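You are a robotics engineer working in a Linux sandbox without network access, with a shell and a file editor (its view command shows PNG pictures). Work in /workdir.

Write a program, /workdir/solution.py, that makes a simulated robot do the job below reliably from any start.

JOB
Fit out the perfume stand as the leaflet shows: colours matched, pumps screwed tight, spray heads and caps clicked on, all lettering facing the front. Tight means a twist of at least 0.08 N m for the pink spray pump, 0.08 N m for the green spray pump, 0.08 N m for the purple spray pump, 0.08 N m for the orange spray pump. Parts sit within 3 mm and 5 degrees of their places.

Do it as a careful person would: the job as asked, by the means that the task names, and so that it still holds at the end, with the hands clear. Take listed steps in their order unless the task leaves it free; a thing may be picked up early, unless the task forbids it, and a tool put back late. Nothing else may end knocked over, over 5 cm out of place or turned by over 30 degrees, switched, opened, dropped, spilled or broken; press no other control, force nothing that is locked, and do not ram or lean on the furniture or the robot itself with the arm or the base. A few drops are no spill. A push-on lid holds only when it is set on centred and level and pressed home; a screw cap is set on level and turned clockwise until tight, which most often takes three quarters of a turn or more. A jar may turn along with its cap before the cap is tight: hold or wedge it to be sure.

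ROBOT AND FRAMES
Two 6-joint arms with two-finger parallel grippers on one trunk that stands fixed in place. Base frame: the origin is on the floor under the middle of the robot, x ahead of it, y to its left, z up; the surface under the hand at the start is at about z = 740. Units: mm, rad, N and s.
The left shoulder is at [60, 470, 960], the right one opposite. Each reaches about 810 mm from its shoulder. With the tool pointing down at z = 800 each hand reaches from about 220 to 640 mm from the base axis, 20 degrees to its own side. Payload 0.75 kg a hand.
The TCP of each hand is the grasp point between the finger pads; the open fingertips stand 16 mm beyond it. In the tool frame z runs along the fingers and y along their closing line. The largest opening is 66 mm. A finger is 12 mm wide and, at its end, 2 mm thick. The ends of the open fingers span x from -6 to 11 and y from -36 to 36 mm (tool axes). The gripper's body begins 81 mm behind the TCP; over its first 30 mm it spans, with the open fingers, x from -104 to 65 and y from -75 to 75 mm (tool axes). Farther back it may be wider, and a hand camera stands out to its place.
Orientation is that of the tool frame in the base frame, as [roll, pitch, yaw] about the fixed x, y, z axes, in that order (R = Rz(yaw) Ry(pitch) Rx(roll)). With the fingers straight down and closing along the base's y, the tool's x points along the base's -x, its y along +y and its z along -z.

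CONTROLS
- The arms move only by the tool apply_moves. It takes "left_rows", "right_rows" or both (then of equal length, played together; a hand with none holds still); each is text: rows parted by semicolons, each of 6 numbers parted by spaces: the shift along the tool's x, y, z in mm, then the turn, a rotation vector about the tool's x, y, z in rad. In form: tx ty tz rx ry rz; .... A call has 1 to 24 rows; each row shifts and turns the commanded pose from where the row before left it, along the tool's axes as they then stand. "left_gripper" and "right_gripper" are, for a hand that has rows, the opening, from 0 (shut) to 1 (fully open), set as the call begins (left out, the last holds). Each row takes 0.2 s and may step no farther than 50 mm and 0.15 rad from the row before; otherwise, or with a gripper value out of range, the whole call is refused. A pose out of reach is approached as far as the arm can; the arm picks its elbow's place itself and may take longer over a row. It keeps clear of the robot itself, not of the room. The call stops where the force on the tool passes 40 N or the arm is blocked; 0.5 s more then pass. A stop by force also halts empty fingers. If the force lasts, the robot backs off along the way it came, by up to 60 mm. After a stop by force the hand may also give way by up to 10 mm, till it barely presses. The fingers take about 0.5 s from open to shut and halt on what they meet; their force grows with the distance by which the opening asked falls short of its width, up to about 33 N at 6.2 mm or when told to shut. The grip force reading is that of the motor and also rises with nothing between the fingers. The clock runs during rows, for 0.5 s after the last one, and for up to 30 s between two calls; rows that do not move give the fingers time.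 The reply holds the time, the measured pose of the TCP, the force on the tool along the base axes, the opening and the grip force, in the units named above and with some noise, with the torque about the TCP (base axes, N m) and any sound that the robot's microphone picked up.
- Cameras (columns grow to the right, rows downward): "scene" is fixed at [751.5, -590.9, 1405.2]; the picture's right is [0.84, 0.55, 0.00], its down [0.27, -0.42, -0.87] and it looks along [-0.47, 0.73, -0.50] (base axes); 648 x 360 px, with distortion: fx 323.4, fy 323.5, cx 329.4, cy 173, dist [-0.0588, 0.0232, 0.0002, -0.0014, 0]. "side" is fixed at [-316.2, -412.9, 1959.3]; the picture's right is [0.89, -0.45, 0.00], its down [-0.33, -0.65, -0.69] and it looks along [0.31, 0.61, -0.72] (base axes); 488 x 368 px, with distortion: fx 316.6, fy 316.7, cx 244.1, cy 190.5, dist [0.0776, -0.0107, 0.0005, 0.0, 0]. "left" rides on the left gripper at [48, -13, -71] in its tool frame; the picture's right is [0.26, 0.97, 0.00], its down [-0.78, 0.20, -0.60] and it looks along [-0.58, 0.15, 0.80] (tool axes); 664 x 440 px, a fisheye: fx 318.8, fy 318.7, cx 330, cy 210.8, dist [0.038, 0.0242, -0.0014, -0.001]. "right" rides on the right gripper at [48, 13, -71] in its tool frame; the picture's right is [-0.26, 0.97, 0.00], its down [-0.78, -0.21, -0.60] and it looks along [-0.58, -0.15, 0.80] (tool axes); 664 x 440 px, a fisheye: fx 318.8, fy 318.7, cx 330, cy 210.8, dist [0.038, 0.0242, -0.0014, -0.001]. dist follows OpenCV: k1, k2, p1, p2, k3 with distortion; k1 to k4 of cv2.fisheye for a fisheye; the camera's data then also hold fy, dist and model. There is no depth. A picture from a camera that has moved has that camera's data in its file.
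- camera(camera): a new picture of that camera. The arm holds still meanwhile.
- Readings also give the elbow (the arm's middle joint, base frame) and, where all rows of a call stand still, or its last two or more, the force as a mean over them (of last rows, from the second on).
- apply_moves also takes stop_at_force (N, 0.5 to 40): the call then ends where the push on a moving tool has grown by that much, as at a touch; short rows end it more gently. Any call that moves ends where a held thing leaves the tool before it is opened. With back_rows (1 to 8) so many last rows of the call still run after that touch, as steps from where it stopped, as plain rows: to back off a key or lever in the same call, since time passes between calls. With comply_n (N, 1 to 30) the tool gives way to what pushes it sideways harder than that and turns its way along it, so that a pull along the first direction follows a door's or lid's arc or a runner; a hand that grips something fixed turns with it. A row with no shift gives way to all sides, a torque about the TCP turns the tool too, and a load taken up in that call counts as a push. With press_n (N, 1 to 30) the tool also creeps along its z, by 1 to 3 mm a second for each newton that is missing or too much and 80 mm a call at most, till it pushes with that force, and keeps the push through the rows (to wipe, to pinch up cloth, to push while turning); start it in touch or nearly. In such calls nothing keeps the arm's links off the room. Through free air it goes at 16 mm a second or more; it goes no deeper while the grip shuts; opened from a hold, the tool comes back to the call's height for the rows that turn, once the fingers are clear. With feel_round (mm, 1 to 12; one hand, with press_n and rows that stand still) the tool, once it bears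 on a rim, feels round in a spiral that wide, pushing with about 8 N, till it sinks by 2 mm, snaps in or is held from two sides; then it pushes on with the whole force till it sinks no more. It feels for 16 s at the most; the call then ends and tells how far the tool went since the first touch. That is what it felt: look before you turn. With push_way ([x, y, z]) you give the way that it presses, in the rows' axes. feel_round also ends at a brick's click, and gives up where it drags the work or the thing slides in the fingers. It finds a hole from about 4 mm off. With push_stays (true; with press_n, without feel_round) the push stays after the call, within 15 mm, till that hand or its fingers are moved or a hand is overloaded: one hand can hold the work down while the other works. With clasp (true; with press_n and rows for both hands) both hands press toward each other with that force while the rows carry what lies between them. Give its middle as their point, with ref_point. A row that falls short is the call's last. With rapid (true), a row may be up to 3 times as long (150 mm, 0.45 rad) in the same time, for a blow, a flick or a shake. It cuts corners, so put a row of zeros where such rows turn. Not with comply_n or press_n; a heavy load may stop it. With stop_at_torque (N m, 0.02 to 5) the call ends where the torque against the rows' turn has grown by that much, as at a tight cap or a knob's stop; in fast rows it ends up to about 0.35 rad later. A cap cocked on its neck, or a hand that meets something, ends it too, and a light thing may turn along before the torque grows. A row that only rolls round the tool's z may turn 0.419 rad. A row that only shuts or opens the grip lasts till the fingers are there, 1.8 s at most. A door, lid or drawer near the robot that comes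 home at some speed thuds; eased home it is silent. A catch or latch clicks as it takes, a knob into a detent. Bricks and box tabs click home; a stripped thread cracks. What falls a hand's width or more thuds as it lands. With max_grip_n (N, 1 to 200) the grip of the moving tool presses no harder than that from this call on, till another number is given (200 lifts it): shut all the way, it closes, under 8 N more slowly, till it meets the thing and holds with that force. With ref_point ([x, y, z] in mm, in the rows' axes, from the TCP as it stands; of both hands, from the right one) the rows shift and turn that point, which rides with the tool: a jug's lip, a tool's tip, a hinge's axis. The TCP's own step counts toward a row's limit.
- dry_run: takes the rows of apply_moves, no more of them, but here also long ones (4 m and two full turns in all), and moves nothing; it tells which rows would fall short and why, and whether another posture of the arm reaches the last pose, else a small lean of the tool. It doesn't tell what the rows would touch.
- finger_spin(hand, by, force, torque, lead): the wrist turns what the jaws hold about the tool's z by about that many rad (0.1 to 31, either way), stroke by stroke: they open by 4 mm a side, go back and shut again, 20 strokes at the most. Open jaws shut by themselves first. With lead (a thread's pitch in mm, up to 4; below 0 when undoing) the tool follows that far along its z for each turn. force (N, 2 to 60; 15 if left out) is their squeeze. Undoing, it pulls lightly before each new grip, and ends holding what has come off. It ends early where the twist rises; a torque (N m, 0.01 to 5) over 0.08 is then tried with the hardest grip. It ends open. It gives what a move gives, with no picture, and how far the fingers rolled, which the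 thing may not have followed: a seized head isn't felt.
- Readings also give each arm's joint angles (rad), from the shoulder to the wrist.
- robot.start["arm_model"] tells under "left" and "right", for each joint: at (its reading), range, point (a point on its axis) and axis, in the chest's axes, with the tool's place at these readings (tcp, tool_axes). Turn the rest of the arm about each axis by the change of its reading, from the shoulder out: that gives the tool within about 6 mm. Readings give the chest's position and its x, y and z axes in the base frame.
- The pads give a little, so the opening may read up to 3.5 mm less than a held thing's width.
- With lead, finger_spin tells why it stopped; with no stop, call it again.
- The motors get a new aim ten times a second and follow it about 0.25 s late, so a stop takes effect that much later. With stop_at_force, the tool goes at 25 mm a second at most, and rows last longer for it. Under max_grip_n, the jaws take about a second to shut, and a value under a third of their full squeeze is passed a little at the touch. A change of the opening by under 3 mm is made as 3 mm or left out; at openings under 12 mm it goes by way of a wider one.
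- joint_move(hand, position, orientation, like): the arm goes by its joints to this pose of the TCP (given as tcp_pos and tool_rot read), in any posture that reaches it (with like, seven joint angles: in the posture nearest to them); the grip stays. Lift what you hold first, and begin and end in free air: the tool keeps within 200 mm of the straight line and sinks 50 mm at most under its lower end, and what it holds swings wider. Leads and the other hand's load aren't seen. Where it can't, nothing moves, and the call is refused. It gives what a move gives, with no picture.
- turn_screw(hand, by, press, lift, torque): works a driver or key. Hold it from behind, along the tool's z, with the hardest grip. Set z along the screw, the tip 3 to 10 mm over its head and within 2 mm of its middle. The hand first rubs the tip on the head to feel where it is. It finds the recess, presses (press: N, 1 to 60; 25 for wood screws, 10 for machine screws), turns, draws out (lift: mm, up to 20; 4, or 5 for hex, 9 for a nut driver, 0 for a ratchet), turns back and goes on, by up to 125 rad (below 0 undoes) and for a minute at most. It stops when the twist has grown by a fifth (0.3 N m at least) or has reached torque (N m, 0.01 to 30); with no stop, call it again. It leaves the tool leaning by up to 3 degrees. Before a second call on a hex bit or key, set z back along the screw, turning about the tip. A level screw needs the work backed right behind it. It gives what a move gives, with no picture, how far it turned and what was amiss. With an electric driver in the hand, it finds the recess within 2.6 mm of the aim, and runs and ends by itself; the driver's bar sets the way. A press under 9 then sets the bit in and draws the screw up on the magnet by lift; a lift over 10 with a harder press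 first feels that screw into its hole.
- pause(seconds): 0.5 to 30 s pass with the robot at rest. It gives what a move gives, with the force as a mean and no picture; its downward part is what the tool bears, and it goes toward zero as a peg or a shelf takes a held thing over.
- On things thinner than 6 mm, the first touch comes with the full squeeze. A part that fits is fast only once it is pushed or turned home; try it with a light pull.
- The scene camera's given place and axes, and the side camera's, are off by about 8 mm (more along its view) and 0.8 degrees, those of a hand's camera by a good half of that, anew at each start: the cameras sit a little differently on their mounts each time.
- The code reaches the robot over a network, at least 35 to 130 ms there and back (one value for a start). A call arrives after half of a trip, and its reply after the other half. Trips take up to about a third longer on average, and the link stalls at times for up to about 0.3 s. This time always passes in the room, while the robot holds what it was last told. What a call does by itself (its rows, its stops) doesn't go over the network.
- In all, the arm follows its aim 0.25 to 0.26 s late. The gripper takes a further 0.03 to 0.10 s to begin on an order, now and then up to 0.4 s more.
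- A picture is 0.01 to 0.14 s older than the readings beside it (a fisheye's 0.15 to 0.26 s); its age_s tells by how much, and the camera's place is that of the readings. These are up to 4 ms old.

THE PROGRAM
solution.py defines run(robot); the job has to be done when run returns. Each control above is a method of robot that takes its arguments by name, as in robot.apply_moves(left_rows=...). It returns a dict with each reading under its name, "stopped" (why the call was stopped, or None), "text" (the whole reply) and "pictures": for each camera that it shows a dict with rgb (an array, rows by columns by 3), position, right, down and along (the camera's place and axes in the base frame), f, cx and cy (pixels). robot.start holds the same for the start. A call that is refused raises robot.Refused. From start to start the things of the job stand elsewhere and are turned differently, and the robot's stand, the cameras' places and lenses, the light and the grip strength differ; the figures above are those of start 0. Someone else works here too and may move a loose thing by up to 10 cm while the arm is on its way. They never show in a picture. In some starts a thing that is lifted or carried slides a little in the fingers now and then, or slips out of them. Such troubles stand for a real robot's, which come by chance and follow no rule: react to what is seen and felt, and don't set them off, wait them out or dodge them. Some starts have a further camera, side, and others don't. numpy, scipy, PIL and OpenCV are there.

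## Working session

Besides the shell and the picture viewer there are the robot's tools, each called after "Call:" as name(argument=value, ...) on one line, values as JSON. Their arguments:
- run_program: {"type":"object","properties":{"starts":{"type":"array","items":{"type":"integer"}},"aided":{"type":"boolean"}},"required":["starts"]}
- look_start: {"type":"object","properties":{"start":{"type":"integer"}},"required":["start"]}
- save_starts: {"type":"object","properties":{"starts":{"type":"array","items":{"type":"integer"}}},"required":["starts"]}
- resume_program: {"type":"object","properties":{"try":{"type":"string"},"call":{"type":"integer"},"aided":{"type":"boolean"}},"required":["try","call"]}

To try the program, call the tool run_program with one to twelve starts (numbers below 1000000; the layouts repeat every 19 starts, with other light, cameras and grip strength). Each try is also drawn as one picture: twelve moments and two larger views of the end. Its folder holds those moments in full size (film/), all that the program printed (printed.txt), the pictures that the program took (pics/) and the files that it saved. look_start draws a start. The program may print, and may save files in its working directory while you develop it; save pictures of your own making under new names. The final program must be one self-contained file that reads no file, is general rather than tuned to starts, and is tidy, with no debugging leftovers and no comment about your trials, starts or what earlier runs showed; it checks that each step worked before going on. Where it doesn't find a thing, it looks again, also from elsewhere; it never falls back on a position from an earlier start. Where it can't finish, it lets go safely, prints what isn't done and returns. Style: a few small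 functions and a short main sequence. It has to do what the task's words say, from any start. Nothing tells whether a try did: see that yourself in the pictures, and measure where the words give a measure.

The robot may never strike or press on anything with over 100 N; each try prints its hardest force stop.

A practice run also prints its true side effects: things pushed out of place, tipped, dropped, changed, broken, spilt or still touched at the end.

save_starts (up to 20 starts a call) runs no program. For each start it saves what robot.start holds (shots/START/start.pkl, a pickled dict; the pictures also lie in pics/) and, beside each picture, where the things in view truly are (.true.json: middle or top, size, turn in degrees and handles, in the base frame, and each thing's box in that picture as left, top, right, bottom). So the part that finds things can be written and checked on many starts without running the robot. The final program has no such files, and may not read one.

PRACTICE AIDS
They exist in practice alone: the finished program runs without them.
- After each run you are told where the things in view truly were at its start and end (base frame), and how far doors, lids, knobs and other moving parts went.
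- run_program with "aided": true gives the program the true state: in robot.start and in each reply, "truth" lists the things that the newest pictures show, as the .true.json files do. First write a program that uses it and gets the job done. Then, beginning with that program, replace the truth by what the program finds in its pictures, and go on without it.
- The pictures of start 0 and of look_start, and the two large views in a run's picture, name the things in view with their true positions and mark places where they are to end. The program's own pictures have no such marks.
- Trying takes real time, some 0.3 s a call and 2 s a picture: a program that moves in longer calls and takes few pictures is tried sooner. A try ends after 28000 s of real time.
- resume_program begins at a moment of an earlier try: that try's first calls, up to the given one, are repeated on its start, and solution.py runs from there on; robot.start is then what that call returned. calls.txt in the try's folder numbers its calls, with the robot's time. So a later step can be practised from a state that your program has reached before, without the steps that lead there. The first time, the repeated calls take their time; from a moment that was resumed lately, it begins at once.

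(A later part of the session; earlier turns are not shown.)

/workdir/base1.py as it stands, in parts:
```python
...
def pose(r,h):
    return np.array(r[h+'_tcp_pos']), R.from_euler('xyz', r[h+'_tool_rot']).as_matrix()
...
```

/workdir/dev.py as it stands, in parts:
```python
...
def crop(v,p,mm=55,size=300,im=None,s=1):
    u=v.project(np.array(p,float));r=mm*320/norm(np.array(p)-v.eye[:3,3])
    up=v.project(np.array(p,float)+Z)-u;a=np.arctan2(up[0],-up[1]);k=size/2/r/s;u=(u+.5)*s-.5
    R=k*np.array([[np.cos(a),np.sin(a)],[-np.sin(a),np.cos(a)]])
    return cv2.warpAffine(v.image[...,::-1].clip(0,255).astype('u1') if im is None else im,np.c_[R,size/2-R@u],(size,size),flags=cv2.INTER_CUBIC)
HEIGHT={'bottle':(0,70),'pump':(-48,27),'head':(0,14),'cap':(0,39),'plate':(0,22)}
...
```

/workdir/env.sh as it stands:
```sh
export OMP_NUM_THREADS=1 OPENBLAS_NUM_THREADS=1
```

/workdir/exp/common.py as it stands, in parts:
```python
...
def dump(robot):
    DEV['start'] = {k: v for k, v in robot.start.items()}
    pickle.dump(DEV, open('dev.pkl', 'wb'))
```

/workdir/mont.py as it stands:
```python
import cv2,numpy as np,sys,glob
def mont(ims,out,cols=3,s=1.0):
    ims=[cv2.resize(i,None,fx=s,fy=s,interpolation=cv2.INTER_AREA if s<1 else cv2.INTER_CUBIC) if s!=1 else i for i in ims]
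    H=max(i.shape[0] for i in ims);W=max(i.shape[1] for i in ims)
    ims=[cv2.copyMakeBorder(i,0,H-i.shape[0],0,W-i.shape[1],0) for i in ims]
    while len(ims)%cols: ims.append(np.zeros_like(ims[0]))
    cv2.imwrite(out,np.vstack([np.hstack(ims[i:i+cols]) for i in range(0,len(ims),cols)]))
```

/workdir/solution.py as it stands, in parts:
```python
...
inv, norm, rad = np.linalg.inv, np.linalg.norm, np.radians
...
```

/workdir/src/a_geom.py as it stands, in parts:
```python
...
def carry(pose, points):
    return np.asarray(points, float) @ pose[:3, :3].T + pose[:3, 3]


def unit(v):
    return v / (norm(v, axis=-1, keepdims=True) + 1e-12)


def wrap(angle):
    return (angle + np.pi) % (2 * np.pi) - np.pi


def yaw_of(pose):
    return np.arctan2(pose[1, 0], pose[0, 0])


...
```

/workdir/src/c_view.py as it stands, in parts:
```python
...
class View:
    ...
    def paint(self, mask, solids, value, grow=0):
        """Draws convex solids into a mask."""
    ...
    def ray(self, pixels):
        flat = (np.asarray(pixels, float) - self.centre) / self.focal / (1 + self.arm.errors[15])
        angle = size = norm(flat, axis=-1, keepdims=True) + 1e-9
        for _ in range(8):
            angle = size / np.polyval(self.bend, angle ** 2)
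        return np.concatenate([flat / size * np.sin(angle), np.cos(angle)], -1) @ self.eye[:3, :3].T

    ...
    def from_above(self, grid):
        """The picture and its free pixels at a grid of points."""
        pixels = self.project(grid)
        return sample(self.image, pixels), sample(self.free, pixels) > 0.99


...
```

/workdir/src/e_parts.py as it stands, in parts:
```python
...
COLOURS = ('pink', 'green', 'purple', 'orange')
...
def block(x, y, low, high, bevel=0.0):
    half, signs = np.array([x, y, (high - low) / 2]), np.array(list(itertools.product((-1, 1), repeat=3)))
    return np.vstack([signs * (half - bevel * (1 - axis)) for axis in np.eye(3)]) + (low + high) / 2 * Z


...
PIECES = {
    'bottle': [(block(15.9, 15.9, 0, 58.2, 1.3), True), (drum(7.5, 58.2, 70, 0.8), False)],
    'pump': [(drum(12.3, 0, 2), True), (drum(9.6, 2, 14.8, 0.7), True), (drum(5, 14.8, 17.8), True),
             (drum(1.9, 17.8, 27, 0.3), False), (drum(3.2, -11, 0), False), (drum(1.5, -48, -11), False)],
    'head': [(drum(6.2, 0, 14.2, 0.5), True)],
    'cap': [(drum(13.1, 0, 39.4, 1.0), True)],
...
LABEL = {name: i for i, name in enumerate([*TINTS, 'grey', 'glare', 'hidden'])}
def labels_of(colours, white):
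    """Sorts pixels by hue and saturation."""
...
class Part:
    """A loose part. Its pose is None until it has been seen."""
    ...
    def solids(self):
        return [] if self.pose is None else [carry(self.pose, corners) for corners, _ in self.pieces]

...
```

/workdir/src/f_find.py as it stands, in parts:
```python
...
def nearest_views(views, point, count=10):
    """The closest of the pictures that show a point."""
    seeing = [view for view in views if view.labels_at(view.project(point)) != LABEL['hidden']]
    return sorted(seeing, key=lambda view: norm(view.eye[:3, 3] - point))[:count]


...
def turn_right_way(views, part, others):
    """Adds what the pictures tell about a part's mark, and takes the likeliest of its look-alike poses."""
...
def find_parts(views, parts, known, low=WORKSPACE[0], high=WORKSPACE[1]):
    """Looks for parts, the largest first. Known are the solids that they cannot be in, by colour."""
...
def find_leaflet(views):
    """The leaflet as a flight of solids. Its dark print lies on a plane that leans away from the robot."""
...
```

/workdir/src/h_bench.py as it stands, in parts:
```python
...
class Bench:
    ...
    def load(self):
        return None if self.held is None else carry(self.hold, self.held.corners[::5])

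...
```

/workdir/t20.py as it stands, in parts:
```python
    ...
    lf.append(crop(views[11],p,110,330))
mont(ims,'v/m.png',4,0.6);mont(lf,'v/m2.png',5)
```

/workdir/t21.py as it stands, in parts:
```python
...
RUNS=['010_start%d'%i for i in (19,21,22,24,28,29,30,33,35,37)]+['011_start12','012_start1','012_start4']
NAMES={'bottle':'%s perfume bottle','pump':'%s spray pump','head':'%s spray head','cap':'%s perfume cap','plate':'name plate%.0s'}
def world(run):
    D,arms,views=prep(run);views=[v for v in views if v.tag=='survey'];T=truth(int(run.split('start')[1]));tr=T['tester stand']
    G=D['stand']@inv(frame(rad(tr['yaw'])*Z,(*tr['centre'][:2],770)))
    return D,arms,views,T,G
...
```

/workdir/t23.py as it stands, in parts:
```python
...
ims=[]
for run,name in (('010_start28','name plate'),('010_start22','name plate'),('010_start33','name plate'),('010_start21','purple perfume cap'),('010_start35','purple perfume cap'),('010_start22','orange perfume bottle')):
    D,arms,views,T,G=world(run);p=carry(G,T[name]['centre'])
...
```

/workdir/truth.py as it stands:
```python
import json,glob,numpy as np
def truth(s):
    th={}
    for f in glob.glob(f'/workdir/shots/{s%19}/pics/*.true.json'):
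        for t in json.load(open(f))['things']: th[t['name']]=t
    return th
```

View /workdir/v/m.png

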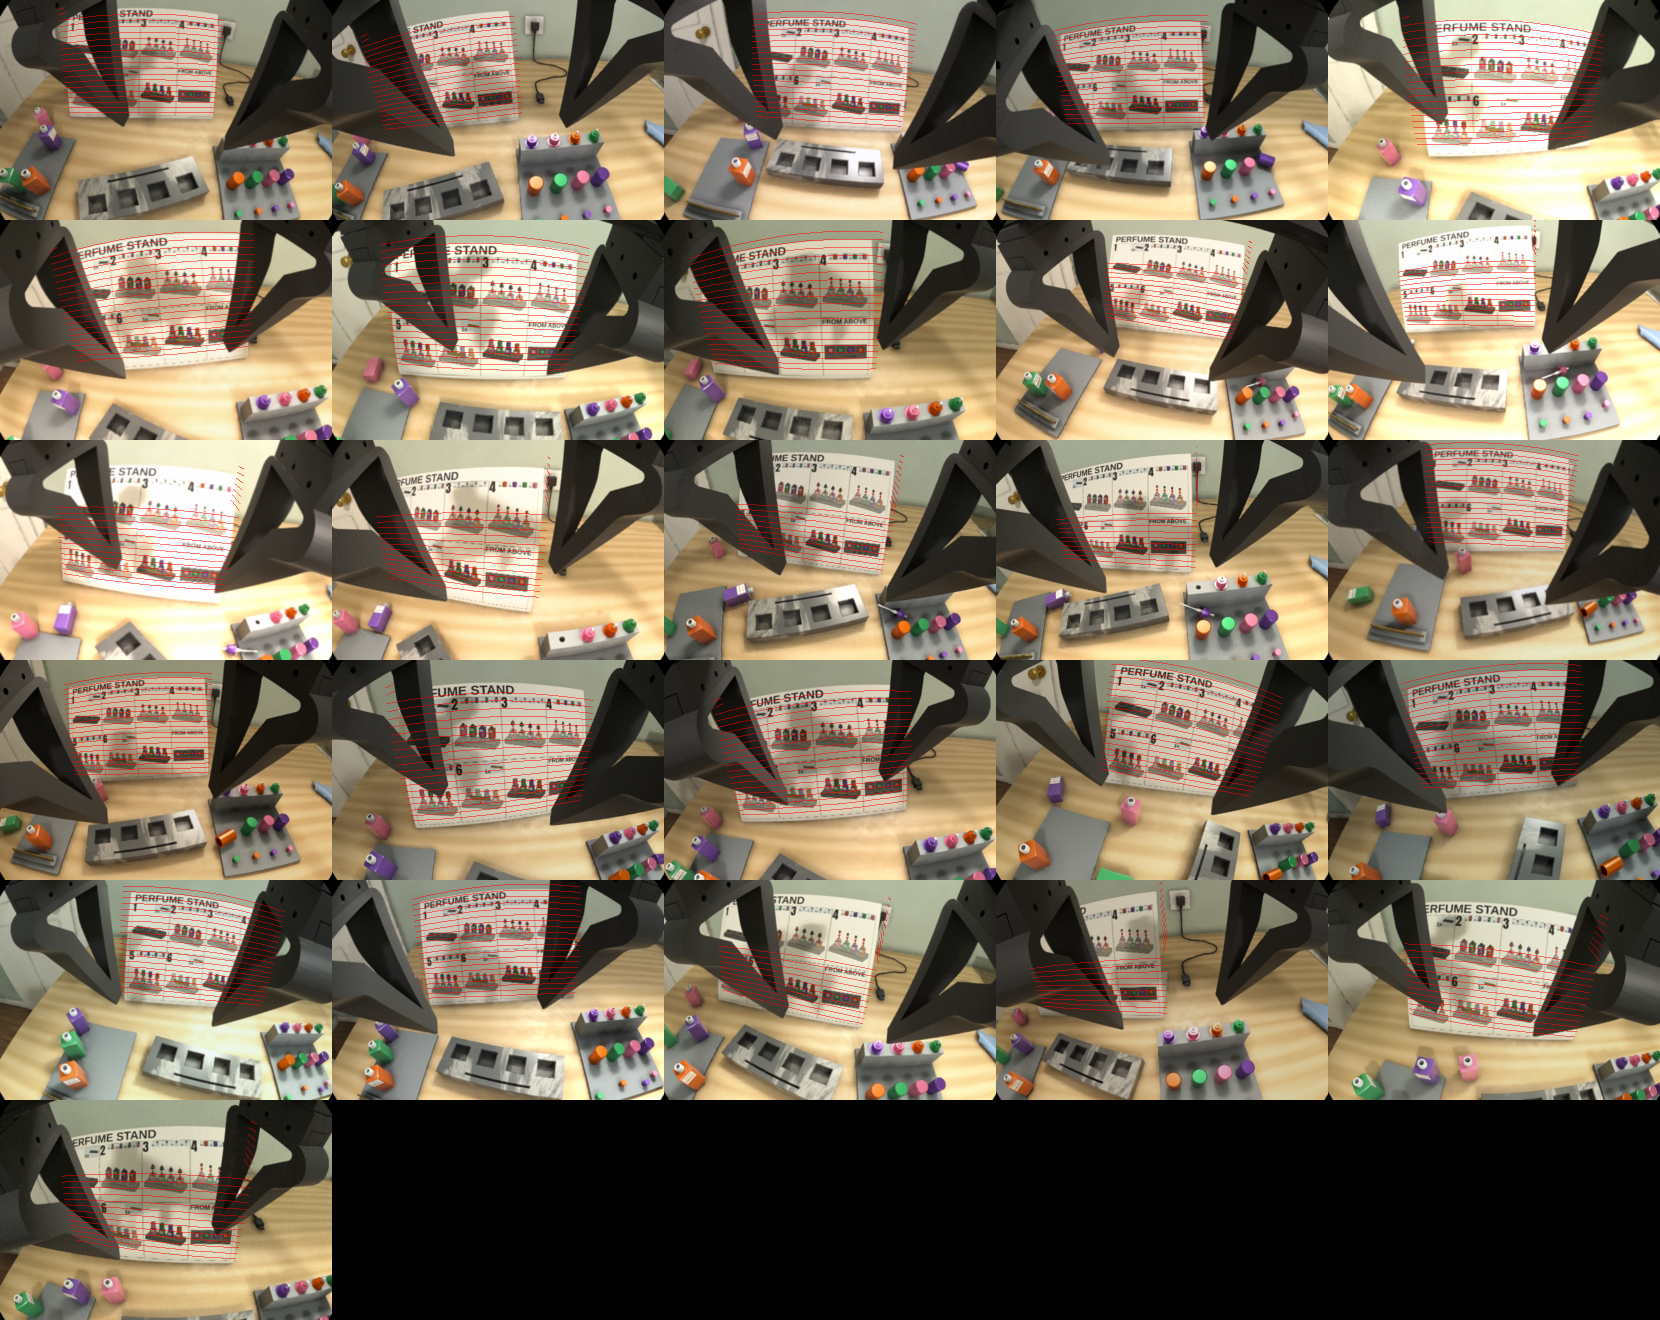

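```bash
cd /workdir && . ./env.sh && cat > t25.py <<'E'
from t21 import *
import dev
DBG=dev.DBG=[]
def detect(run):
    D,arms,views,T,G=world(run)
    parts=[Part(k,c) for k in ('bottle','pump','head','cap') for c in COLOURS]+[Part('plate','gold')]
    L=find_leaflet(views);DBG.clear();find_parts(views,parts,{None:L});sc=list(DBG);DBG.clear()
    for p in parts:
        if p.pose is not None: turn_right_way(views,p,[s for o in parts if o is not p for s in o.solids()])
    return D,arms,views,T,G,L,parts,sc
if __name__=='__main__':
  for run in sys.argv[1:] or RUNS:
    t0=time.time();D,arms,views,T,G,L,parts,sc=detect(run);print(run,round(time.time()-t0),flush=True)
    pickle.dump(dict(poses={p.name:p.pose for p in parts},L=L,dbg=list(DBG),stand=D['stand']),open('v/det_%s.pkl'%run,'wb'))
    for p in parts:
        t=T.get(NAMES[p.kind]%p.colour);s=[x[1:] for x in sc if x[0]==p.name]
        if p.pose is None: print('   ',p.name,'MISSING',s);continue
        ctr=carry(p.pose,sum(HEIGHT[p.kind])/2*Z);d=ctr-carry(G,t['centre']) if t else ctr*0;tilt=np.degrees(np.arccos(p.pose[2,2]))
        dy=np.degrees(wrap(yaw_of(inv(G)@p.pose)-rad(t['yaw']))) if t and p.kind in('bottle','plate') and tilt<5 else 0
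        ev=np.sort(p.evidence)[::-1];conf=ev[0]-ev[1] if len(ev)>1 else 9
        odd=norm(d)>3 or (t and abs(tilt-t['tilt'])>5) or abs(dy)>2 or tilt>5 or s[0][0]<.55 or (len(s)>1 and s[1][0]>s[0][0]-.2) or conf<.5
        if odd: print('   ',p.name,d.round(1),'tilt %.0f/%s dyaw %.1f'%(tilt,t and t['tilt'],dy),'' if tilt<5 else 'axis %.0f/%s'%(np.degrees(np.arctan2(p.pose[1,2],p.pose[0,2])),t and t['yaw']),[(float(a),b) for a,b in s],p.evidence.round(1))
E
(timeout 560 python3 t25.py 010_start{19,21,22,24,28,29,30} > v/a.txt 2>&1 &  timeout 560 python3 t25.py 010_start{33,35,37} 011_start12 012_start{1,4} > v/b.txt 2>&1; wait); cat v/a.txt v/b.txt
```

```text
010_start19 30
    pink bottle [-2.6  1.6  1.4] tilt 0/0 dyaw -0.0  [(0.74, [342]), (0.34, [99, 105])] [ 0.3 -2.  -0.   0. ]
    orange bottle [-1.6 -0.3  0.9] tilt 0/0 dyaw 1.0  [(0.76, [538]), (0.36, [123, 103])] [ 0.1 -3.1 -0.8  0. ]
    pink head [2.5 0.4 0.8] tilt 0/0 dyaw 0.0  [(0.87, [131]), (0.73, [94])] [ 0.  -1.6]
    green head [ 1.9  0.1 -0.4] tilt 0/0 dyaw 0.0  [(0.86, [135]), (0.83, [115])] [ 0.  -4.8]
    purple head [ 2.1 -0.6 -0.1] tilt 0/0 dyaw 0.0  [(0.9, [121]), (0.8, [90])] [ 0.  -2.8]
    orange cap [ 0. -0.  0.] tilt 0/None dyaw 0.0  [(0.91, [335]), (0.86, [270])] [ 0.  -3.6]
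    gold plate [-2.9 -0.7 -0. ] tilt 0/0 dyaw -179.2  [(0.52, [345]), (0.07, [82])] [-0.  -0.1]
010_start21 28
    green bottle [-0.6 -0.2  0.8] tilt 92/90 dyaw 0.0 axis 78/121.0 [(0.78, [180, 166]), (0.29, [64, 66])] [ 0.2 -1.2 -0.1  0. ]
    orange pump MISSING [(np.float64(0.18), [37]), (np.float64(0.25), [40])]
    pink head [ 0.6 -0.8  0.7] tilt 0/0 dyaw 0.0  [(0.74, [87]), (0.63, [65])] [ 0.  -1.2]
    green head [ 0.6  0.1 -0.2] tilt 0/0 dyaw 0.0  [(0.85, [120]), (0.81, [107])] [ 0.  -3.7]
    purple head [0.3 0.  0.7] tilt 0/0 dyaw 0.0  [(0.87, [101]), (0.73, [77])] [ 0.  -1.1]
    purple cap [ 2.1  0.1 -1.7] tilt 92/90 dyaw 0.0 axis -121/149.0 [(0.81, [179]), (0.46, [93])] [0.4 0.1]
    gold plate [ 0.2  0.6 -1. ] tilt 0/0 dyaw -179.6  [(0.36, [325]), (0.12, [81])] [ 0.  -0.1]
010_start22 29
    pink bottle [-2.7  2.4  1. ] tilt 0/0 dyaw -89.4  [(0.8, [408]), (0.2, [64])] [ 0.   0.  -0.5 -2.7]
    green bottle [-2.9  1.   0.9] tilt 0/0 dyaw -1.3  [(0.86, [424]), (0.26, [63, 75])] [ 1.   0.  -0.2 -1.5]
    orange bottle [-1.9  0.4  0.1] tilt 89/90 dyaw 0.0 axis -111/-22.0 [(0.72, [399, 483]), (0.25, [92, 77])] [ 0.  -1.  -8.2 -0.1]
    pink head [ 2.1 -2.   0. ] tilt 91/0 dyaw 0.0 axis -75/-115.0 [(0.48, [36]), (0.05, [0])] [0.1 0. ]
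    green head [1.  0.2 0.1] tilt 0/0 dyaw 0.0  [(0.91, [143]), (0.88, [134])] [ 0.  -5.2]
    purple head [ 1.8 -0.3  0.7] tilt 0/0 dyaw 0.0  [(0.91, [112]), (0.76, [70])] [ 0.  -2.8]
    orange head [ 0. -0.  0.] tilt 0/None dyaw 0.0  [(0.41, [119]), (0.16, [34])] [ 0.  -0.6]
    gold plate [-2.5  1.2 -0.2] tilt 0/0 dyaw -179.6  [(0.39, [350]), (0.12, [78])] [-0. -0.]
010_start24 29
    pink bottle [ 2.1 -0.3  1.3] tilt 91/90 dyaw 0.0 axis 10/100.0 [(0.88, [376, 314]), (0.38, [121, 133])] [ 0.   0.  -2.6 -1.6]
    green bottle [2.5 0.6 0.8] tilt 0/0 dyaw -0.2  [(0.82, [324]), (0.32, [98, 87])] [ 0.1 -1.5  0.   0. ]
    purple bottle [1.5 0.6 0.2] tilt 0/0 dyaw 0.0  [(0.74, [526]), (0.27, [65, 71])] [ 0.  -0.6 -4.6 -0.2]
    orange bottle [1.1 1.1 1.2] tilt 89/90 dyaw 0.0 axis -114/-24.0 [(0.88, [378, 516]), (0.31, [85, 94])] [ 0.  -1.3 -6.5 -0.2]
    pink head [-2.   1.1  0.8] tilt 0/0 dyaw 0.0  [(0.78, [95]), (0.69, [77])] [ 0.  -1.3]
    green head [-1.2  0.7  0.5] tilt 0/0 dyaw 0.0  [(0.94, [146]), (0.81, [107])] [ 0.  -5.3]
    purple head [-1.4  0.3  0.5] tilt 0/0 dyaw 0.0  [(0.94, [122]), (0.81, [105])] [ 0.  -2.9]
    orange head [ 0. -0.  0.] tilt 0/None dyaw 0.0  [(0.87, [132]), (0.72, [96])] [ 0.  -4.2]
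    gold plate [2.4 1.9 1.5] tilt 0/0 dyaw -0.1  [(0.37, [322]), (0.14, [88])] [ 0.  -0.1]
010_start28 28
    pink bottle [-0.8  3.6  0.2] tilt 0/0 dyaw -91.7  [(0.84, [460]), (0.55, [131, 101])] [ 0.   0.  -1.  -2.5]
    green bottle [-2.2  0.2  0.8] tilt 0/0 dyaw -0.7  [(0.62, [275]), (0.32, [87, 80])] [ 0.5  0.   0.  -0.9]
    purple bottle [-0.9  2.7  0.5] tilt 89/90 dyaw 0.0 axis -41/49.0 [(0.78, [393, 329]), (0.34, [140, 111])] [ 0.   0.  -3.7 -1.9]
    orange bottle [-2.2  1.4  0.3] tilt 0/0 dyaw 0.2  [(0.76, [428]), (0.29, [59, 61])] [ 0.2 -3.4 -0.1  0. ]
    pink pump [2.2 1.1 1.2] tilt 98/99 dyaw 0.0 axis -72/-142.0 [(0.77, [177]), (0.56, [99])] [2.3]
    green pump [2.2 0.4 1.9] tilt 0/0 dyaw 0.0  [(0.83, [194]), (0.83, [191])] [0.]
    purple pump [1.6 0.2 1.4] tilt 0/0 dyaw 0.0  [(0.72, [215]), (0.72, [218])] [0.]
    orange pump MISSING [(np.float64(0.27), [43]), (np.float64(0.23), [50])]
    pink head [ 1.9 -1.1  1.2] tilt 0/0 dyaw 0.0  [(0.63, [71]), (0.02, [18])] [0. 0.]
    green head [ 1.4 -0.3 -0. ] tilt 0/0 dyaw 0.0  [(0.87, [139]), (0.86, [139])] [ 0.  -5.7]
    purple head [ 1.9 -0.7  0.8] tilt 0/0 dyaw 0.0  [(0.9, [119]), (0.9, [120])] [ 0.  -1.8]
    orange head MISSING [(np.float64(0.18), [20]), (np.float64(0.12), [22])]
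    gold plate [-2.6  2.6 -1.7] tilt 0/0 dyaw 0.1  [(0.51, [308]), (0.09, [46])] [-0.  -0.1]
010_start29 28
    pink bottle [1.2 0.2 0.3] tilt 0/0 dyaw -1.1  [(0.81, [441]), (0.29, [71, 89])] [ 0.  -0.  -2.8 -1.2]
    green bottle [2.5 0.6 0.1] tilt 92/90 dyaw 0.0 axis 76/167.0 [(0.72, [178, 166]), (0.3, [76, 83])] [ 0.   0.  -1.9  0. ]
    purple bottle [ 1.5  1.4 -0.4] tilt 89/90 dyaw 0.0 axis 1/-89.0 [(0.62, [359, 301]), (0.3, [54, 63])] [ 5.  -0.9  0.   0. ]
    orange bottle [ 1.9  1.4 -0.3] tilt 0/0 dyaw -1.4  [(0.68, [424]), (0.29, [109, 113])] [ 0.1  0.   0.  -3.1]
    purple pump [22.1 21.4  8.9] tilt 103/99 dyaw 0.0 axis -169/156.0 [(0.54, [89]), (0.47, [76])] [0.1]
    pink head [-1.7 -0.4 -0.1] tilt 0/0 dyaw 0.0  [(0.5, [45]), (0.13, [54])] [ 0. -0.]
    green head [-0.4  0.2 -0.4] tilt 0/0 dyaw 0.0  [(0.84, [123]), (0.81, [120])] [ 0.  -4.8]
    purple head [-1.1 -0.7  1.6] tilt 0/0 dyaw 0.0  [(0.84, [101]), (0.84, [99])] [ 0.  -2.4]
    gold plate [1.2 1.9 2.6] tilt 0/0 dyaw 179.3  [(0.46, [317]), (0.09, [63])] [0. 0.]
010_start30 26
    pink bottle [-1.4 -0.6  2.3] tilt 0/0 dyaw 0.4  [(0.81, [383]), (0.39, [97, 104])] [ 0.   0.  -0.3 -3. ]
    green bottle [-0.4 -0.2  1.1] tilt 0/0 dyaw -90.0  [(0.78, [381]), (0.32, [95, 78])] [ 0.   0.  -0.3 -1.2]
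    purple bottle [0.3 0.2 0.3] tilt 89/90 dyaw 0.0 axis -62/-153.0 [(0.48, [428, 311]), (0.25, [57, 67])] [ 5.7 -0.4  0.   0. ]
    orange bottle [ 0.4 -0.   0.5] tilt 0/0 dyaw 1.1  [(0.78, [523]), (0.33, [83, 76])] [ 0.2 -2.1 -1.5  0. ]
    purple pump [-0.5  0.5 -0.3] tilt 101/102 dyaw 0.0 axis -112/-113.0 [(0.83, [198]), (0.67, [96])] [1.]
    pink head [-1.1  0.5  0.5] tilt 0/0 dyaw 0.0  [(0.85, [118]), (0.72, [78])] [ 0.  -0.8]
    green head [-1.3  0.3  0. ] tilt 0/0 dyaw 0.0  [(0.93, [139]), (0.93, [140])] [ 0.  -2.4]
    purple head [-0.8  0.5  0.1] tilt 0/0 dyaw 0.0  [(0.92, [122]), (0.8, [83])] [ 0.  -2.3]
    gold plate [-0.1 -0.1 -0.6] tilt 0/0 dyaw -179.6  [(0.54, [361]), (0.1, [71])] [ 0.  -0.1]
010_start33 31
    pink bottle [1.7 0.7 0.4] tilt 0/0 dyaw -90.4  [(0.78, [492]), (0.33, [99, 81])] [ 0.   0.  -0.8 -4.1]
    green bottle [1.7 2.  0.9] tilt 89/90 dyaw 0.0 axis 112/22.0 [(0.63, [231, 263]), (0.38, [109, 85])] [ 2.7  0.   0.  -0.5]
    purple bottle [ 2.6 -0.8  0.8] tilt 0/0 dyaw -4.4  [(0.61, [287]), (0.34, [90, 92])] [ 0.   0.  -2.4 -0.1]
    orange bottle [0.8 1.4 1.1] tilt 0/0 dyaw -90.1  [(0.78, [546]), (0.26, [111, 119])] [ 0.   0.  -1.6 -2.2]
    orange head MISSING [(np.float64(0.16), [25]), (np.float64(0.19), [24])]
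    orange cap [ 0. -0.  0.] tilt 90/None dyaw 0.0 axis -65/None [(0.91, [297]), (0.28, [46])] [1.8 0. ]
    gold plate [0.8 2.  0.3] tilt 0/0 dyaw 179.8  [(0.6, [348]), (0.09, [51])] [ 0.  -0.1]
010_start35 30
    pink bottle [ 2.6 -1.5  2. ] tilt 0/0 dyaw -91.7  [(0.77, [424]), (0.24, [55, 68])] [ 0.   0.  -0.9 -2.5]
    purple bottle [2.6 0.2 0.8] tilt 0/0 dyaw -0.5  [(0.79, [490]), (0.28, [76, 85])] [ 0.   0.  -0.2 -4.2]
    orange bottle [1.4 0.3 0.7] tilt 0/0 dyaw 0.1  [(0.76, [434]), (0.31, [101, 101])] [ 0.4 -3.1 -0.   0. ]
    pink head [-2.   0.3 -0.2] tilt 0/0 dyaw 0.0  [(0.84, [110]), (0.85, [110])] [ 0.  -1.3]
    green head [-1.1  0.6 -0. ] tilt 0/0 dyaw 0.0  [(0.94, [154]), (0.93, [152])] [ 0.  -4.9]
    orange head [ 0. -0.  0.] tilt 0/None dyaw 0.0  [(0.89, [148]), (0.9, [148])] [ 0.  -3.7]
    purple cap [-1.9 -1.5 -1.1] tilt 90/90 dyaw 0.0 axis 77/166.0 [(0.79, [173]), (0.73, [163])] [ 0. -0.]
    gold plate [ 1.8  2.  -0.7] tilt 0/0 dyaw 179.4  [(0.53, [330]), (0.18, [86])] [-0. -0.]
010_start37 29
    pink bottle [-0.2  0.6  0.1] tilt 0/0 dyaw -90.1  [(0.74, [499]), (0.31, [77, 65])] [ 0.   0.  -2.2 -2.6]
    green bottle [ 0.1  1.  -0.2] tilt 90/90 dyaw 0.0 axis -99/82.0 [(0.71, [274, 409]), (0.33, [104, 107])] [ 0.6  0.   0.  -4.5]
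    purple bottle [-0.5  2.1 -0.2] tilt 90/90 dyaw 0.0 axis 20/-69.0 [(0.51, [240, 210]), (0.33, [78, 80])] [ 2.2 -0.3  0.   0. ]
    orange bottle [-0.5  0.7  0.5] tilt 0/0 dyaw 3.9  [(0.76, [311]), (0.33, [151, 163])] [ 0.  -0.3 -1.2 -0.7]
    pink head [ 0.3 -0.6 -0.1] tilt 0/0 dyaw 0.0  [(0.9, [140]), (0.8, [104])] [ 0.  -1.8]
    purple head [ 0.3 -0.3 -0.1] tilt 0/0 dyaw 0.0  [(0.94, [138]), (0.92, [127])] [ 0.  -2.5]
    orange cap [ 0. -0.  0.] tilt 89/None dyaw 0.0 axis -79/None [(0.93, [324]), (0.53, [119])] [ 2.4 -0. ]
    gold plate MISSING [(np.float64(0.2), [225]), (np.float64(0.17), [75])]
011_start12 30
    pink bottle [ 1.5 -0.2  1.1] tilt 0/0 dyaw -0.6  [(0.76, [318]), (0.3, [89, 90])] [ 0.   0.  -2.4 -0.2]
    green bottle [1.7 1.3 0.7] tilt 0/0 dyaw -1.0  [(0.82, [538]), (0.3, [97, 88])] [ 0.  -1.6 -1.1  0. ]
    purple bottle [2.  1.2 0.7] tilt 0/0 dyaw 0.9  [(0.74, [426]), (0.34, [97, 69])] [ 0.2 -3.8 -0.2  0. ]
    green pump [-2.  -0.9  2.3] tilt 0/0 dyaw 0.0  [(0.83, [168]), (0.31, [99])] [0.]
    orange pump [-1.7 -0.7  2.5] tilt 0/0 dyaw 0.0  [(0.72, [178]), (0.29, [89])] [0.]
    pink head [-1.3 -0.1 -0.1] tilt 0/0 dyaw 0.0  [(0.75, [85]), (0.74, [79])] [ 0.  -0.2]
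    purple head [-1.2  0.5 -0.2] tilt 0/0 dyaw 0.0  [(0.93, [135]), (0.82, [105])] [ 0.  -2.2]
    orange head [ 0. -0.  0.] tilt 0/None dyaw 0.0  [(0.66, [130]), (0.63, [91])] [ 0.  -1.2]
    gold plate [ 1.9  2.7 -1.6] tilt 0/0 dyaw 179.0  [(0.65, [394]), (0.12, [74])] [-0.  -0.1]
012_start1 26
    pink bottle [-1.3  2.4  0.7] tilt 0/0 dyaw 2.5  [(0.74, [397]), (0.3, [60, 68])] [ 0.   0.  -2.9 -0.8]
    green bottle [-1.9  0.6  0.7] tilt 0/0 dyaw 3.2  [(0.84, [441]), (0.24, [76, 75])] [ 0.  -2.6 -0.2  0. ]
    purple bottle [-1.1  1.7  0.6] tilt 0/0 dyaw 0.8  [(0.78, [550]), (0.25, [46, 68])] [ 0.2 -4.7 -0.5  0. ]
    pink head [ 2.5 -0.3  0.1] tilt 0/0 dyaw 0.0  [(0.61, [61]), (0.08, [22])] [ 0. -0.]
    gold plate [-1.8  0.2 -0.8] tilt 0/0 dyaw -179.3  [(0.32, [322]), (0.11, [47])] [-0. -0.]
012_start4 28
    pink bottle [0.9 0.3 1.1] tilt 0/0 dyaw -90.7  [(0.74, [560]), (0.33, [93, 73])] [ 0.   0.  -2.5 -1. ]
    green bottle [2.  0.6 1.6] tilt 0/0 dyaw 2.2  [(0.68, [359]), (0.3, [80, 79])] [ 0.3  0.   0.  -1.6]
    orange bottle [1.6 0.6 1.1] tilt 0/0 dyaw -1.9  [(0.79, [522]), (0.33, [84, 89])] [ 0.1 -0.7 -2.5  0. ]
    pink head [-1.   0.   0.1] tilt 0/0 dyaw 0.0  [(0.8, [103]), (0.66, [73])] [ 0.  -1.4]
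    purple head [-0.8 -0.1 -0.5] tilt 0/0 dyaw 0.0  [(0.93, [128]), (0.91, [130])] [ 0.  -2.7]
    orange head [ 0. -0.  0.] tilt 0/None dyaw 0.0  [(0.84, [143]), (0.84, [144])] [ 0.  -3.7]
    gold plate [ 0.1  5.8 -2.1] tilt 0/0 dyaw -0.5  [(0.53, [186]), (0.16, [59])] [ 0. -0.]
```

```bash
cd /workdir && . ./env.sh && cat > t26.py <<'E'
from t21 import *
PAL=np.array([(180,105,255),(0,200,0),(200,0,140),(0,110,255),(0,255,255),(120,170,200),(110,110,110),(255,255,255),(0,0,0)],'u1')
ims=[]
for run,name,off in (('010_start21','orange spray pump',(0,0,20)),('010_start28','purple spray head',(2,45,0)),('010_start37','name plate',(0,0,0)),('010_start29','purple spray pump',(0,0,0))):
    D,arms,views,T,G=world(run);p=carry(G,T[name]['centre'])+off
    vs=nearest_views(views,p,8);vs+=vs[-1:]*(8-len(vs));mm={'e':70,'p':45,'d':25}[name[-1]]
    ims+=[crop(v,p,mm,200) for v in vs]
    ims+=[crop(v,p,mm,200,PAL[labels_of(v.image,v.arm.white)]) for v in vs]
mont(ims,'v/m.png',8)
ims=[]
for run,name in (('010_start29','purple perfume bottle'),('010_start19','pink perfume bottle'),('010_start22','green perfume bottle'),('010_start28','orange perfume bottle')):
    D,arms,views,T,G=world(run);P=pickle.load(open('v/det_%s.pkl'%run,'rb'))['poses'][name.replace('perfume ','')]
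    g=carry(P,np.array([[(x,-15.9,z) for x in np.arange(-20,20,.2)] for z in np.arange(65,-5,-.2)]))
    for v in sorted(views,key=lambda v:unit(v.eye[:3,3]-P[:3,3])@P[:3,1])[:6]:
        im,fr=v.from_above(g)
        if fr.mean()>.9:
            im=im[...,::-1].clip(0,255).astype('u1').copy();im[25::50,:10]=(0,0,255);ims.append(im)
mont(ims[:16],'v/m2.png',8)
E
timeout 200 python3 t26.py
```

```text
(no output)
```

View /workdir/v/m.png

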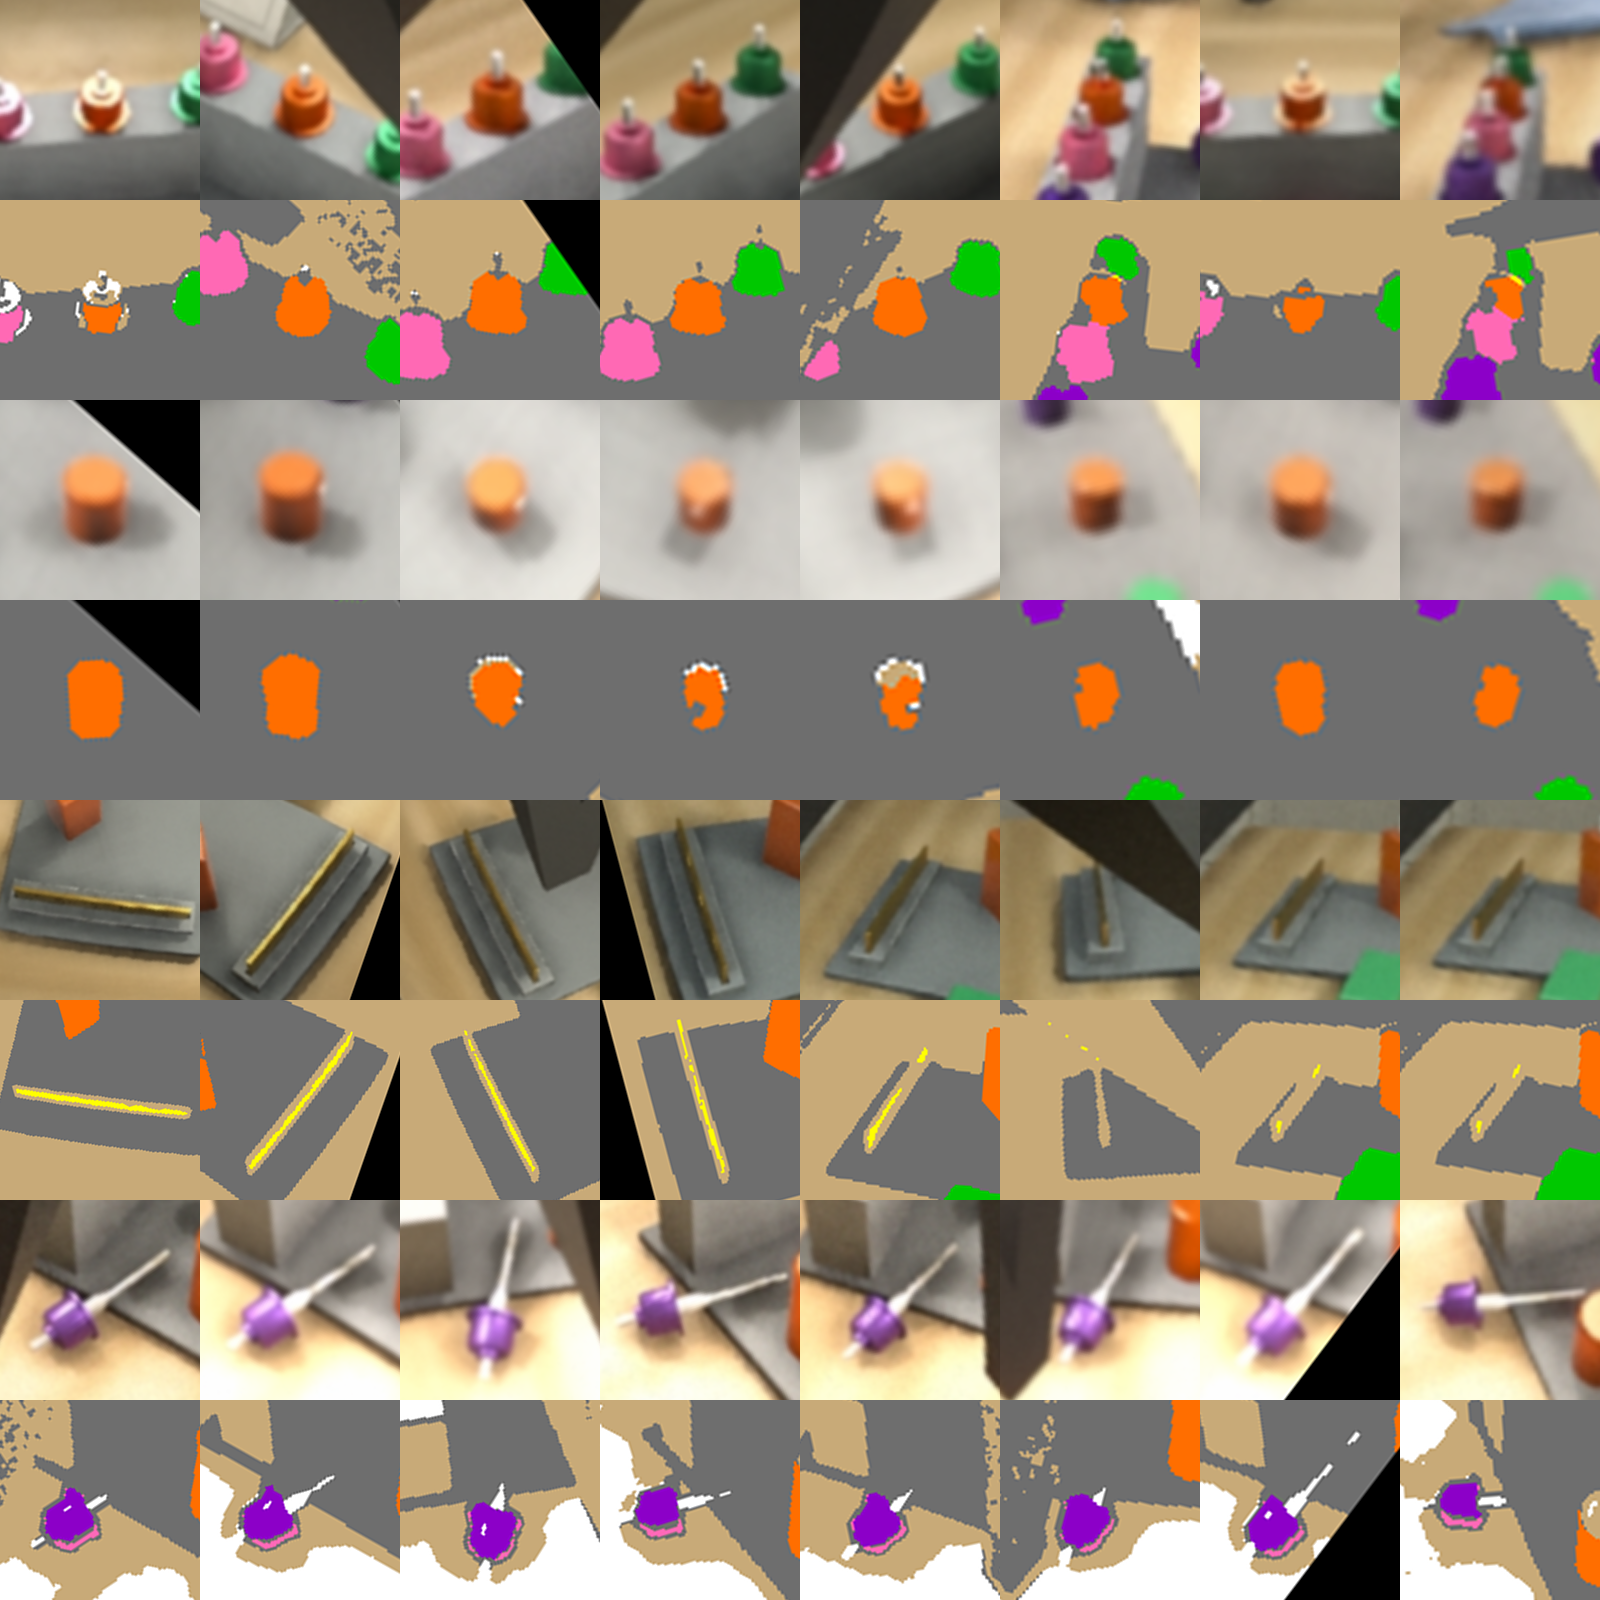

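View /workdir/v/m2.png

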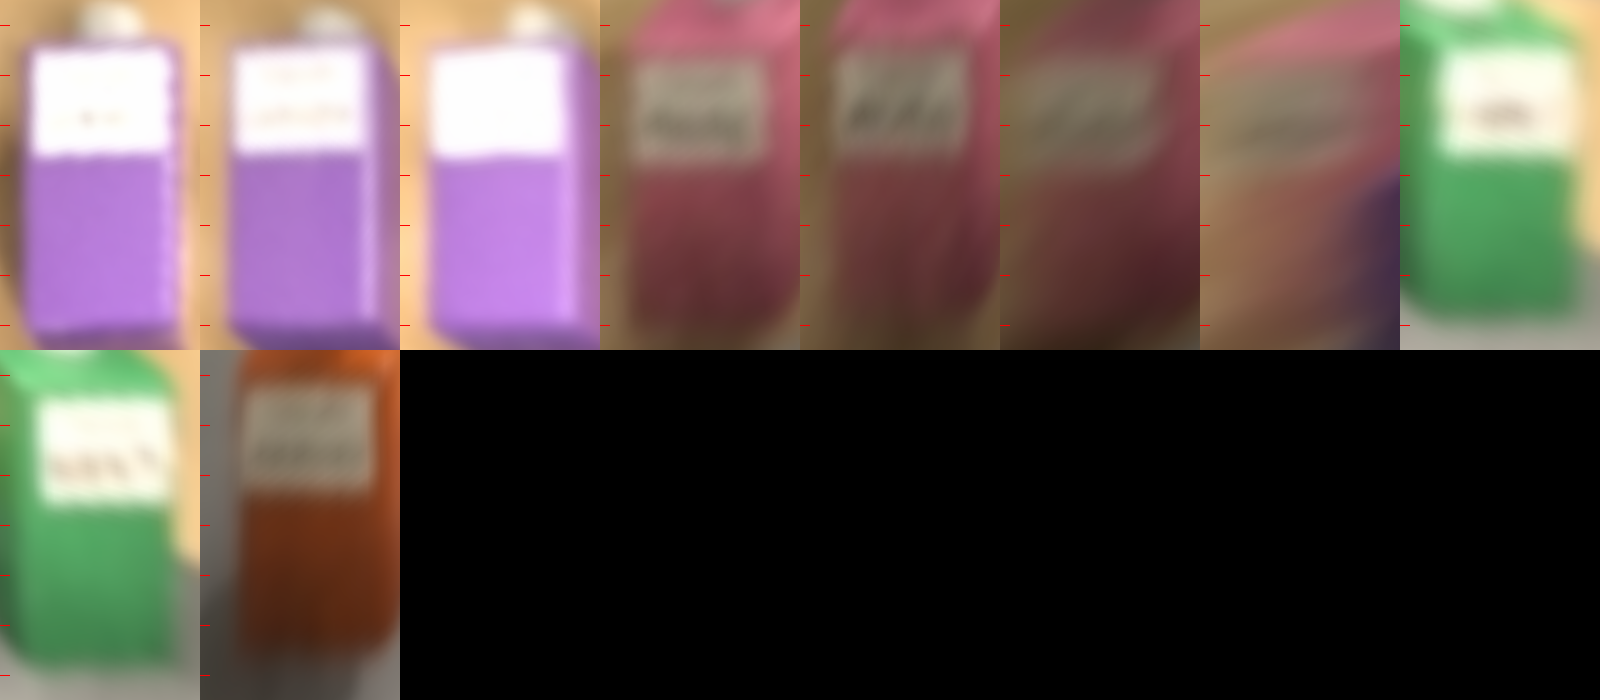

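```bash
cd /workdir && . ./env.sh && cat > t27.py <<'E'
from t21 import *
S={k:[] for k in('orange','floor','gold','wood')}
for run in RUNS:
    D,arms,views,T,G=world(run);P=pickle.load(open('v/det_%s.pkl'%run,'rb'))['poses'];st=D['stand']
    sol={n:[carry(p,c) for c,_ in PIECES[n.split()[1]]] for n,p in P.items() if p is not None}
    for v in views:
        hsv=cv2.cvtColor((v.image/v.arm.white).astype('f4'),cv2.COLOR_RGB2HSV);lab=labels_of(v.image,v.arm.white)
        ref=np.percentile(v.image.max(2)[v.free>0],85);hsv=np.dstack([hsv,v.image.max(2)/ref])
        def take(k,m): x=hsv[(m>0)&(v.free>0)];S[k].append(x[np.random.permutation(len(x))[:150]])
        z=np.zeros(v.free.shape,'u1')
        m=v.paint(z.copy(),sol.get('orange cap',[]),1);v.paint(m,[s for n in sol if n!='orange cap' for s in sol[n]],0,2);take('orange',cv2.erode(m,np.ones((4,4))))
        if 'gold plate' in sol:
            m=v.paint(z.copy(),[carry(P['gold plate'],block(55,.7,13,21.5))],1);v.paint(m,[s for n in sol if n!='gold plate' for s in sol[n]],0,2);take('gold',m)
        r=v.ray(np.stack(np.meshgrid(np.arange(z.shape[1]),np.arange(z.shape[0])),-1)[::4,::4]);hit=v.eye[:3,3]+r*((740-v.eye[2,3])/np.minimum(r[...,2:],-1e-3))
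        up=lambda m:cv2.resize(m.astype('u1'),z.shape[::-1],interpolation=0)
        warm=(lab==LABEL['wood'])|(lab==LABEL['orange'])|(lab==LABEL['gold'])
        take('floor',up((hit[...,0]<st[0,3]-230)&(hit[...,0]>150))&warm)
        m=up((abs(hit[...,0]-st[0,3])<130)&(abs(hit[...,1]-st[1,3])<400))&warm;v.paint(m,[s for n in sol for s in sol[n]],0,5);take('wood',m)
for k,x in S.items():
    x=np.vstack(x);S[k]=x;print(k,len(x));print(np.percentile(x,[1,5,25,50,75,95,99],axis=0).T.round(2))
ims=[]
for lo,hi in((0,.55),(.55,.85),(.85,9)):
    im=np.zeros((100,70,3),'f4')
    for k,col in(('orange',(0,.4,1)),('floor',(1,0,0)),('gold',(0,1,0)),('wood',(.5,0,.5))):
        x=S[k];x=x[(x[:,3]>=lo)&(x[:,3]<hi)];h=np.histogram2d(x[:,1]*100,x[:,0],(np.arange(101),np.arange(71)))[0]/len(S[k]);im+=np.sqrt(h*150).clip(0,1)[...,None]*col
    im=cv2.resize((im.clip(0,1)*255).astype('u1'),None,fx=7,fy=6,interpolation=0);im[::60]=90;im[:,::70]=90;ims.append(im)
mont(ims,'v/m.png',3)
for run in RUNS:
    d=pickle.load(open('v/det_%s.pkl'%run,'rb'))
    for n in d['poses']:
        if n.split()[1] in('cap',) and d['poses'][n] is not None and d['poses'][n][2,2]<.5: print(run,n,[tuple(round(float(a),2) for a in x[1:]) for x in d['dbg'] if x[0]==n])
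allx=[x for run in RUNS for x in pickle.load(open('v/det_%s.pkl'%run,'rb'))['dbg']]
for k in('cap','head','plate'):
    x=np.array([a[1:] for a in allx if a[0].endswith(k) and a[3]>.5]);print(k,len(x),np.percentile(x[:,3],[25,50,75,90,95,99]).round(3))
E
timeout 500 python3 t27.py
```

```text
orange 27627
[[  2.04  16.64  21.96  23.44  25.32  39.85 220.69]
 [  0.05   0.26   0.76   0.91   0.97   1.     1.  ]
 [ 33.26  84.86 124.92 156.46 205.82 245.04 258.96]
 [  0.16   0.39   0.56   0.7    0.93   1.12   1.19]]
floor 19633
[[ 26.29  27.05  27.55  28.55  33.73  40.77  55.64]
 [  0.14   0.16   0.34   0.45   0.49   0.52   0.56]
 [ 40.76  57.67  80.9  100.29 127.96 215.2  244.32]
 [  0.18   0.25   0.36   0.46   0.57   0.94   1.08]]
gold 20680
[[ 35.32  37.74  40.52  41.94  43.18  46.03  51.56]
 [  0.18   0.31   0.45   0.53   0.59   0.68   0.76]
 [ 46.84  58.69  80.65  97.   115.7  166.7  216.07]
 [  0.22   0.27   0.38   0.44   0.51   0.74   1.01]]
wood 53564
[[ 30.18  32.93  34.89  36.11  38.79  50.8   58.1 ]
 [  0.14   0.18   0.26   0.31   0.35   0.39   0.41]
 [ 65.12 101.68 172.62 208.28 229.92 244.89 250.87]
 [  0.3    0.47   0.81   0.96   1.01   1.1    1.2 ]]
010_start21 purple cap [(0.47, 0.12, 0.6, 0.28), (0.33, 0.09, 0.78, 0.23), (0.24, 0.03, 0.97, 0.06), (0.79, 0.23, 0.64, 0.19), (0.75, 0.28, 0.76, 0.19)]
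010_start33 orange cap [(0.64, 0.26, 0.71, 0.39), (0.49, 0.15, 0.9, 0.31), (0.43, 0.17, 0.83, 0.3), (0.64, 0.47, 0.54, 0.35), (0.52, 0.28, 0.54, 0.33), (0.55, 0.38, 0.58, 0.32), (0.68, 0.47, 0.56, 0.3), (0.72, 0.35, 0.61, 0.48), (0.64, 0.39, 0.71, 0.31)]
010_start35 purple cap [(0.21, 0.04, 0.79, 0.04)]
010_start37 orange cap [(0.8, 0.22, 0.42, 0.31), (0.62, 0.21, 0.56, 0.34), (0.29, 0.06, 0.67, 0.06), (0.5, 0.18, 0.68, 0.4), (0.48, 0.21, 0.53, 0.35), (0.5, 0.31, 0.57, 0.39), (0.6, 0.36, 0.57, 0.36), (0.54, 0.39, 0.57, 0.36), (0.56, 0.41, 0.44, 0.35), (0.62, 0.39, 0.69, 0.36), (0.84, 0.45, 0.51, 0.4), (0.76, 0.45, 0.56, 0.31), (0.58, 0.34, 0.5, 0.3), (0.68, 0.5, 0.49, 0.38)]
cap 423 [0.01 0.03 0.07 0.1  0.18 0.38]
head 392 [0.01 0.01 0.02 0.03 0.04 0.08]
plate 22 [0.03 0.04 0.04 0.06 0.07 0.07]
```

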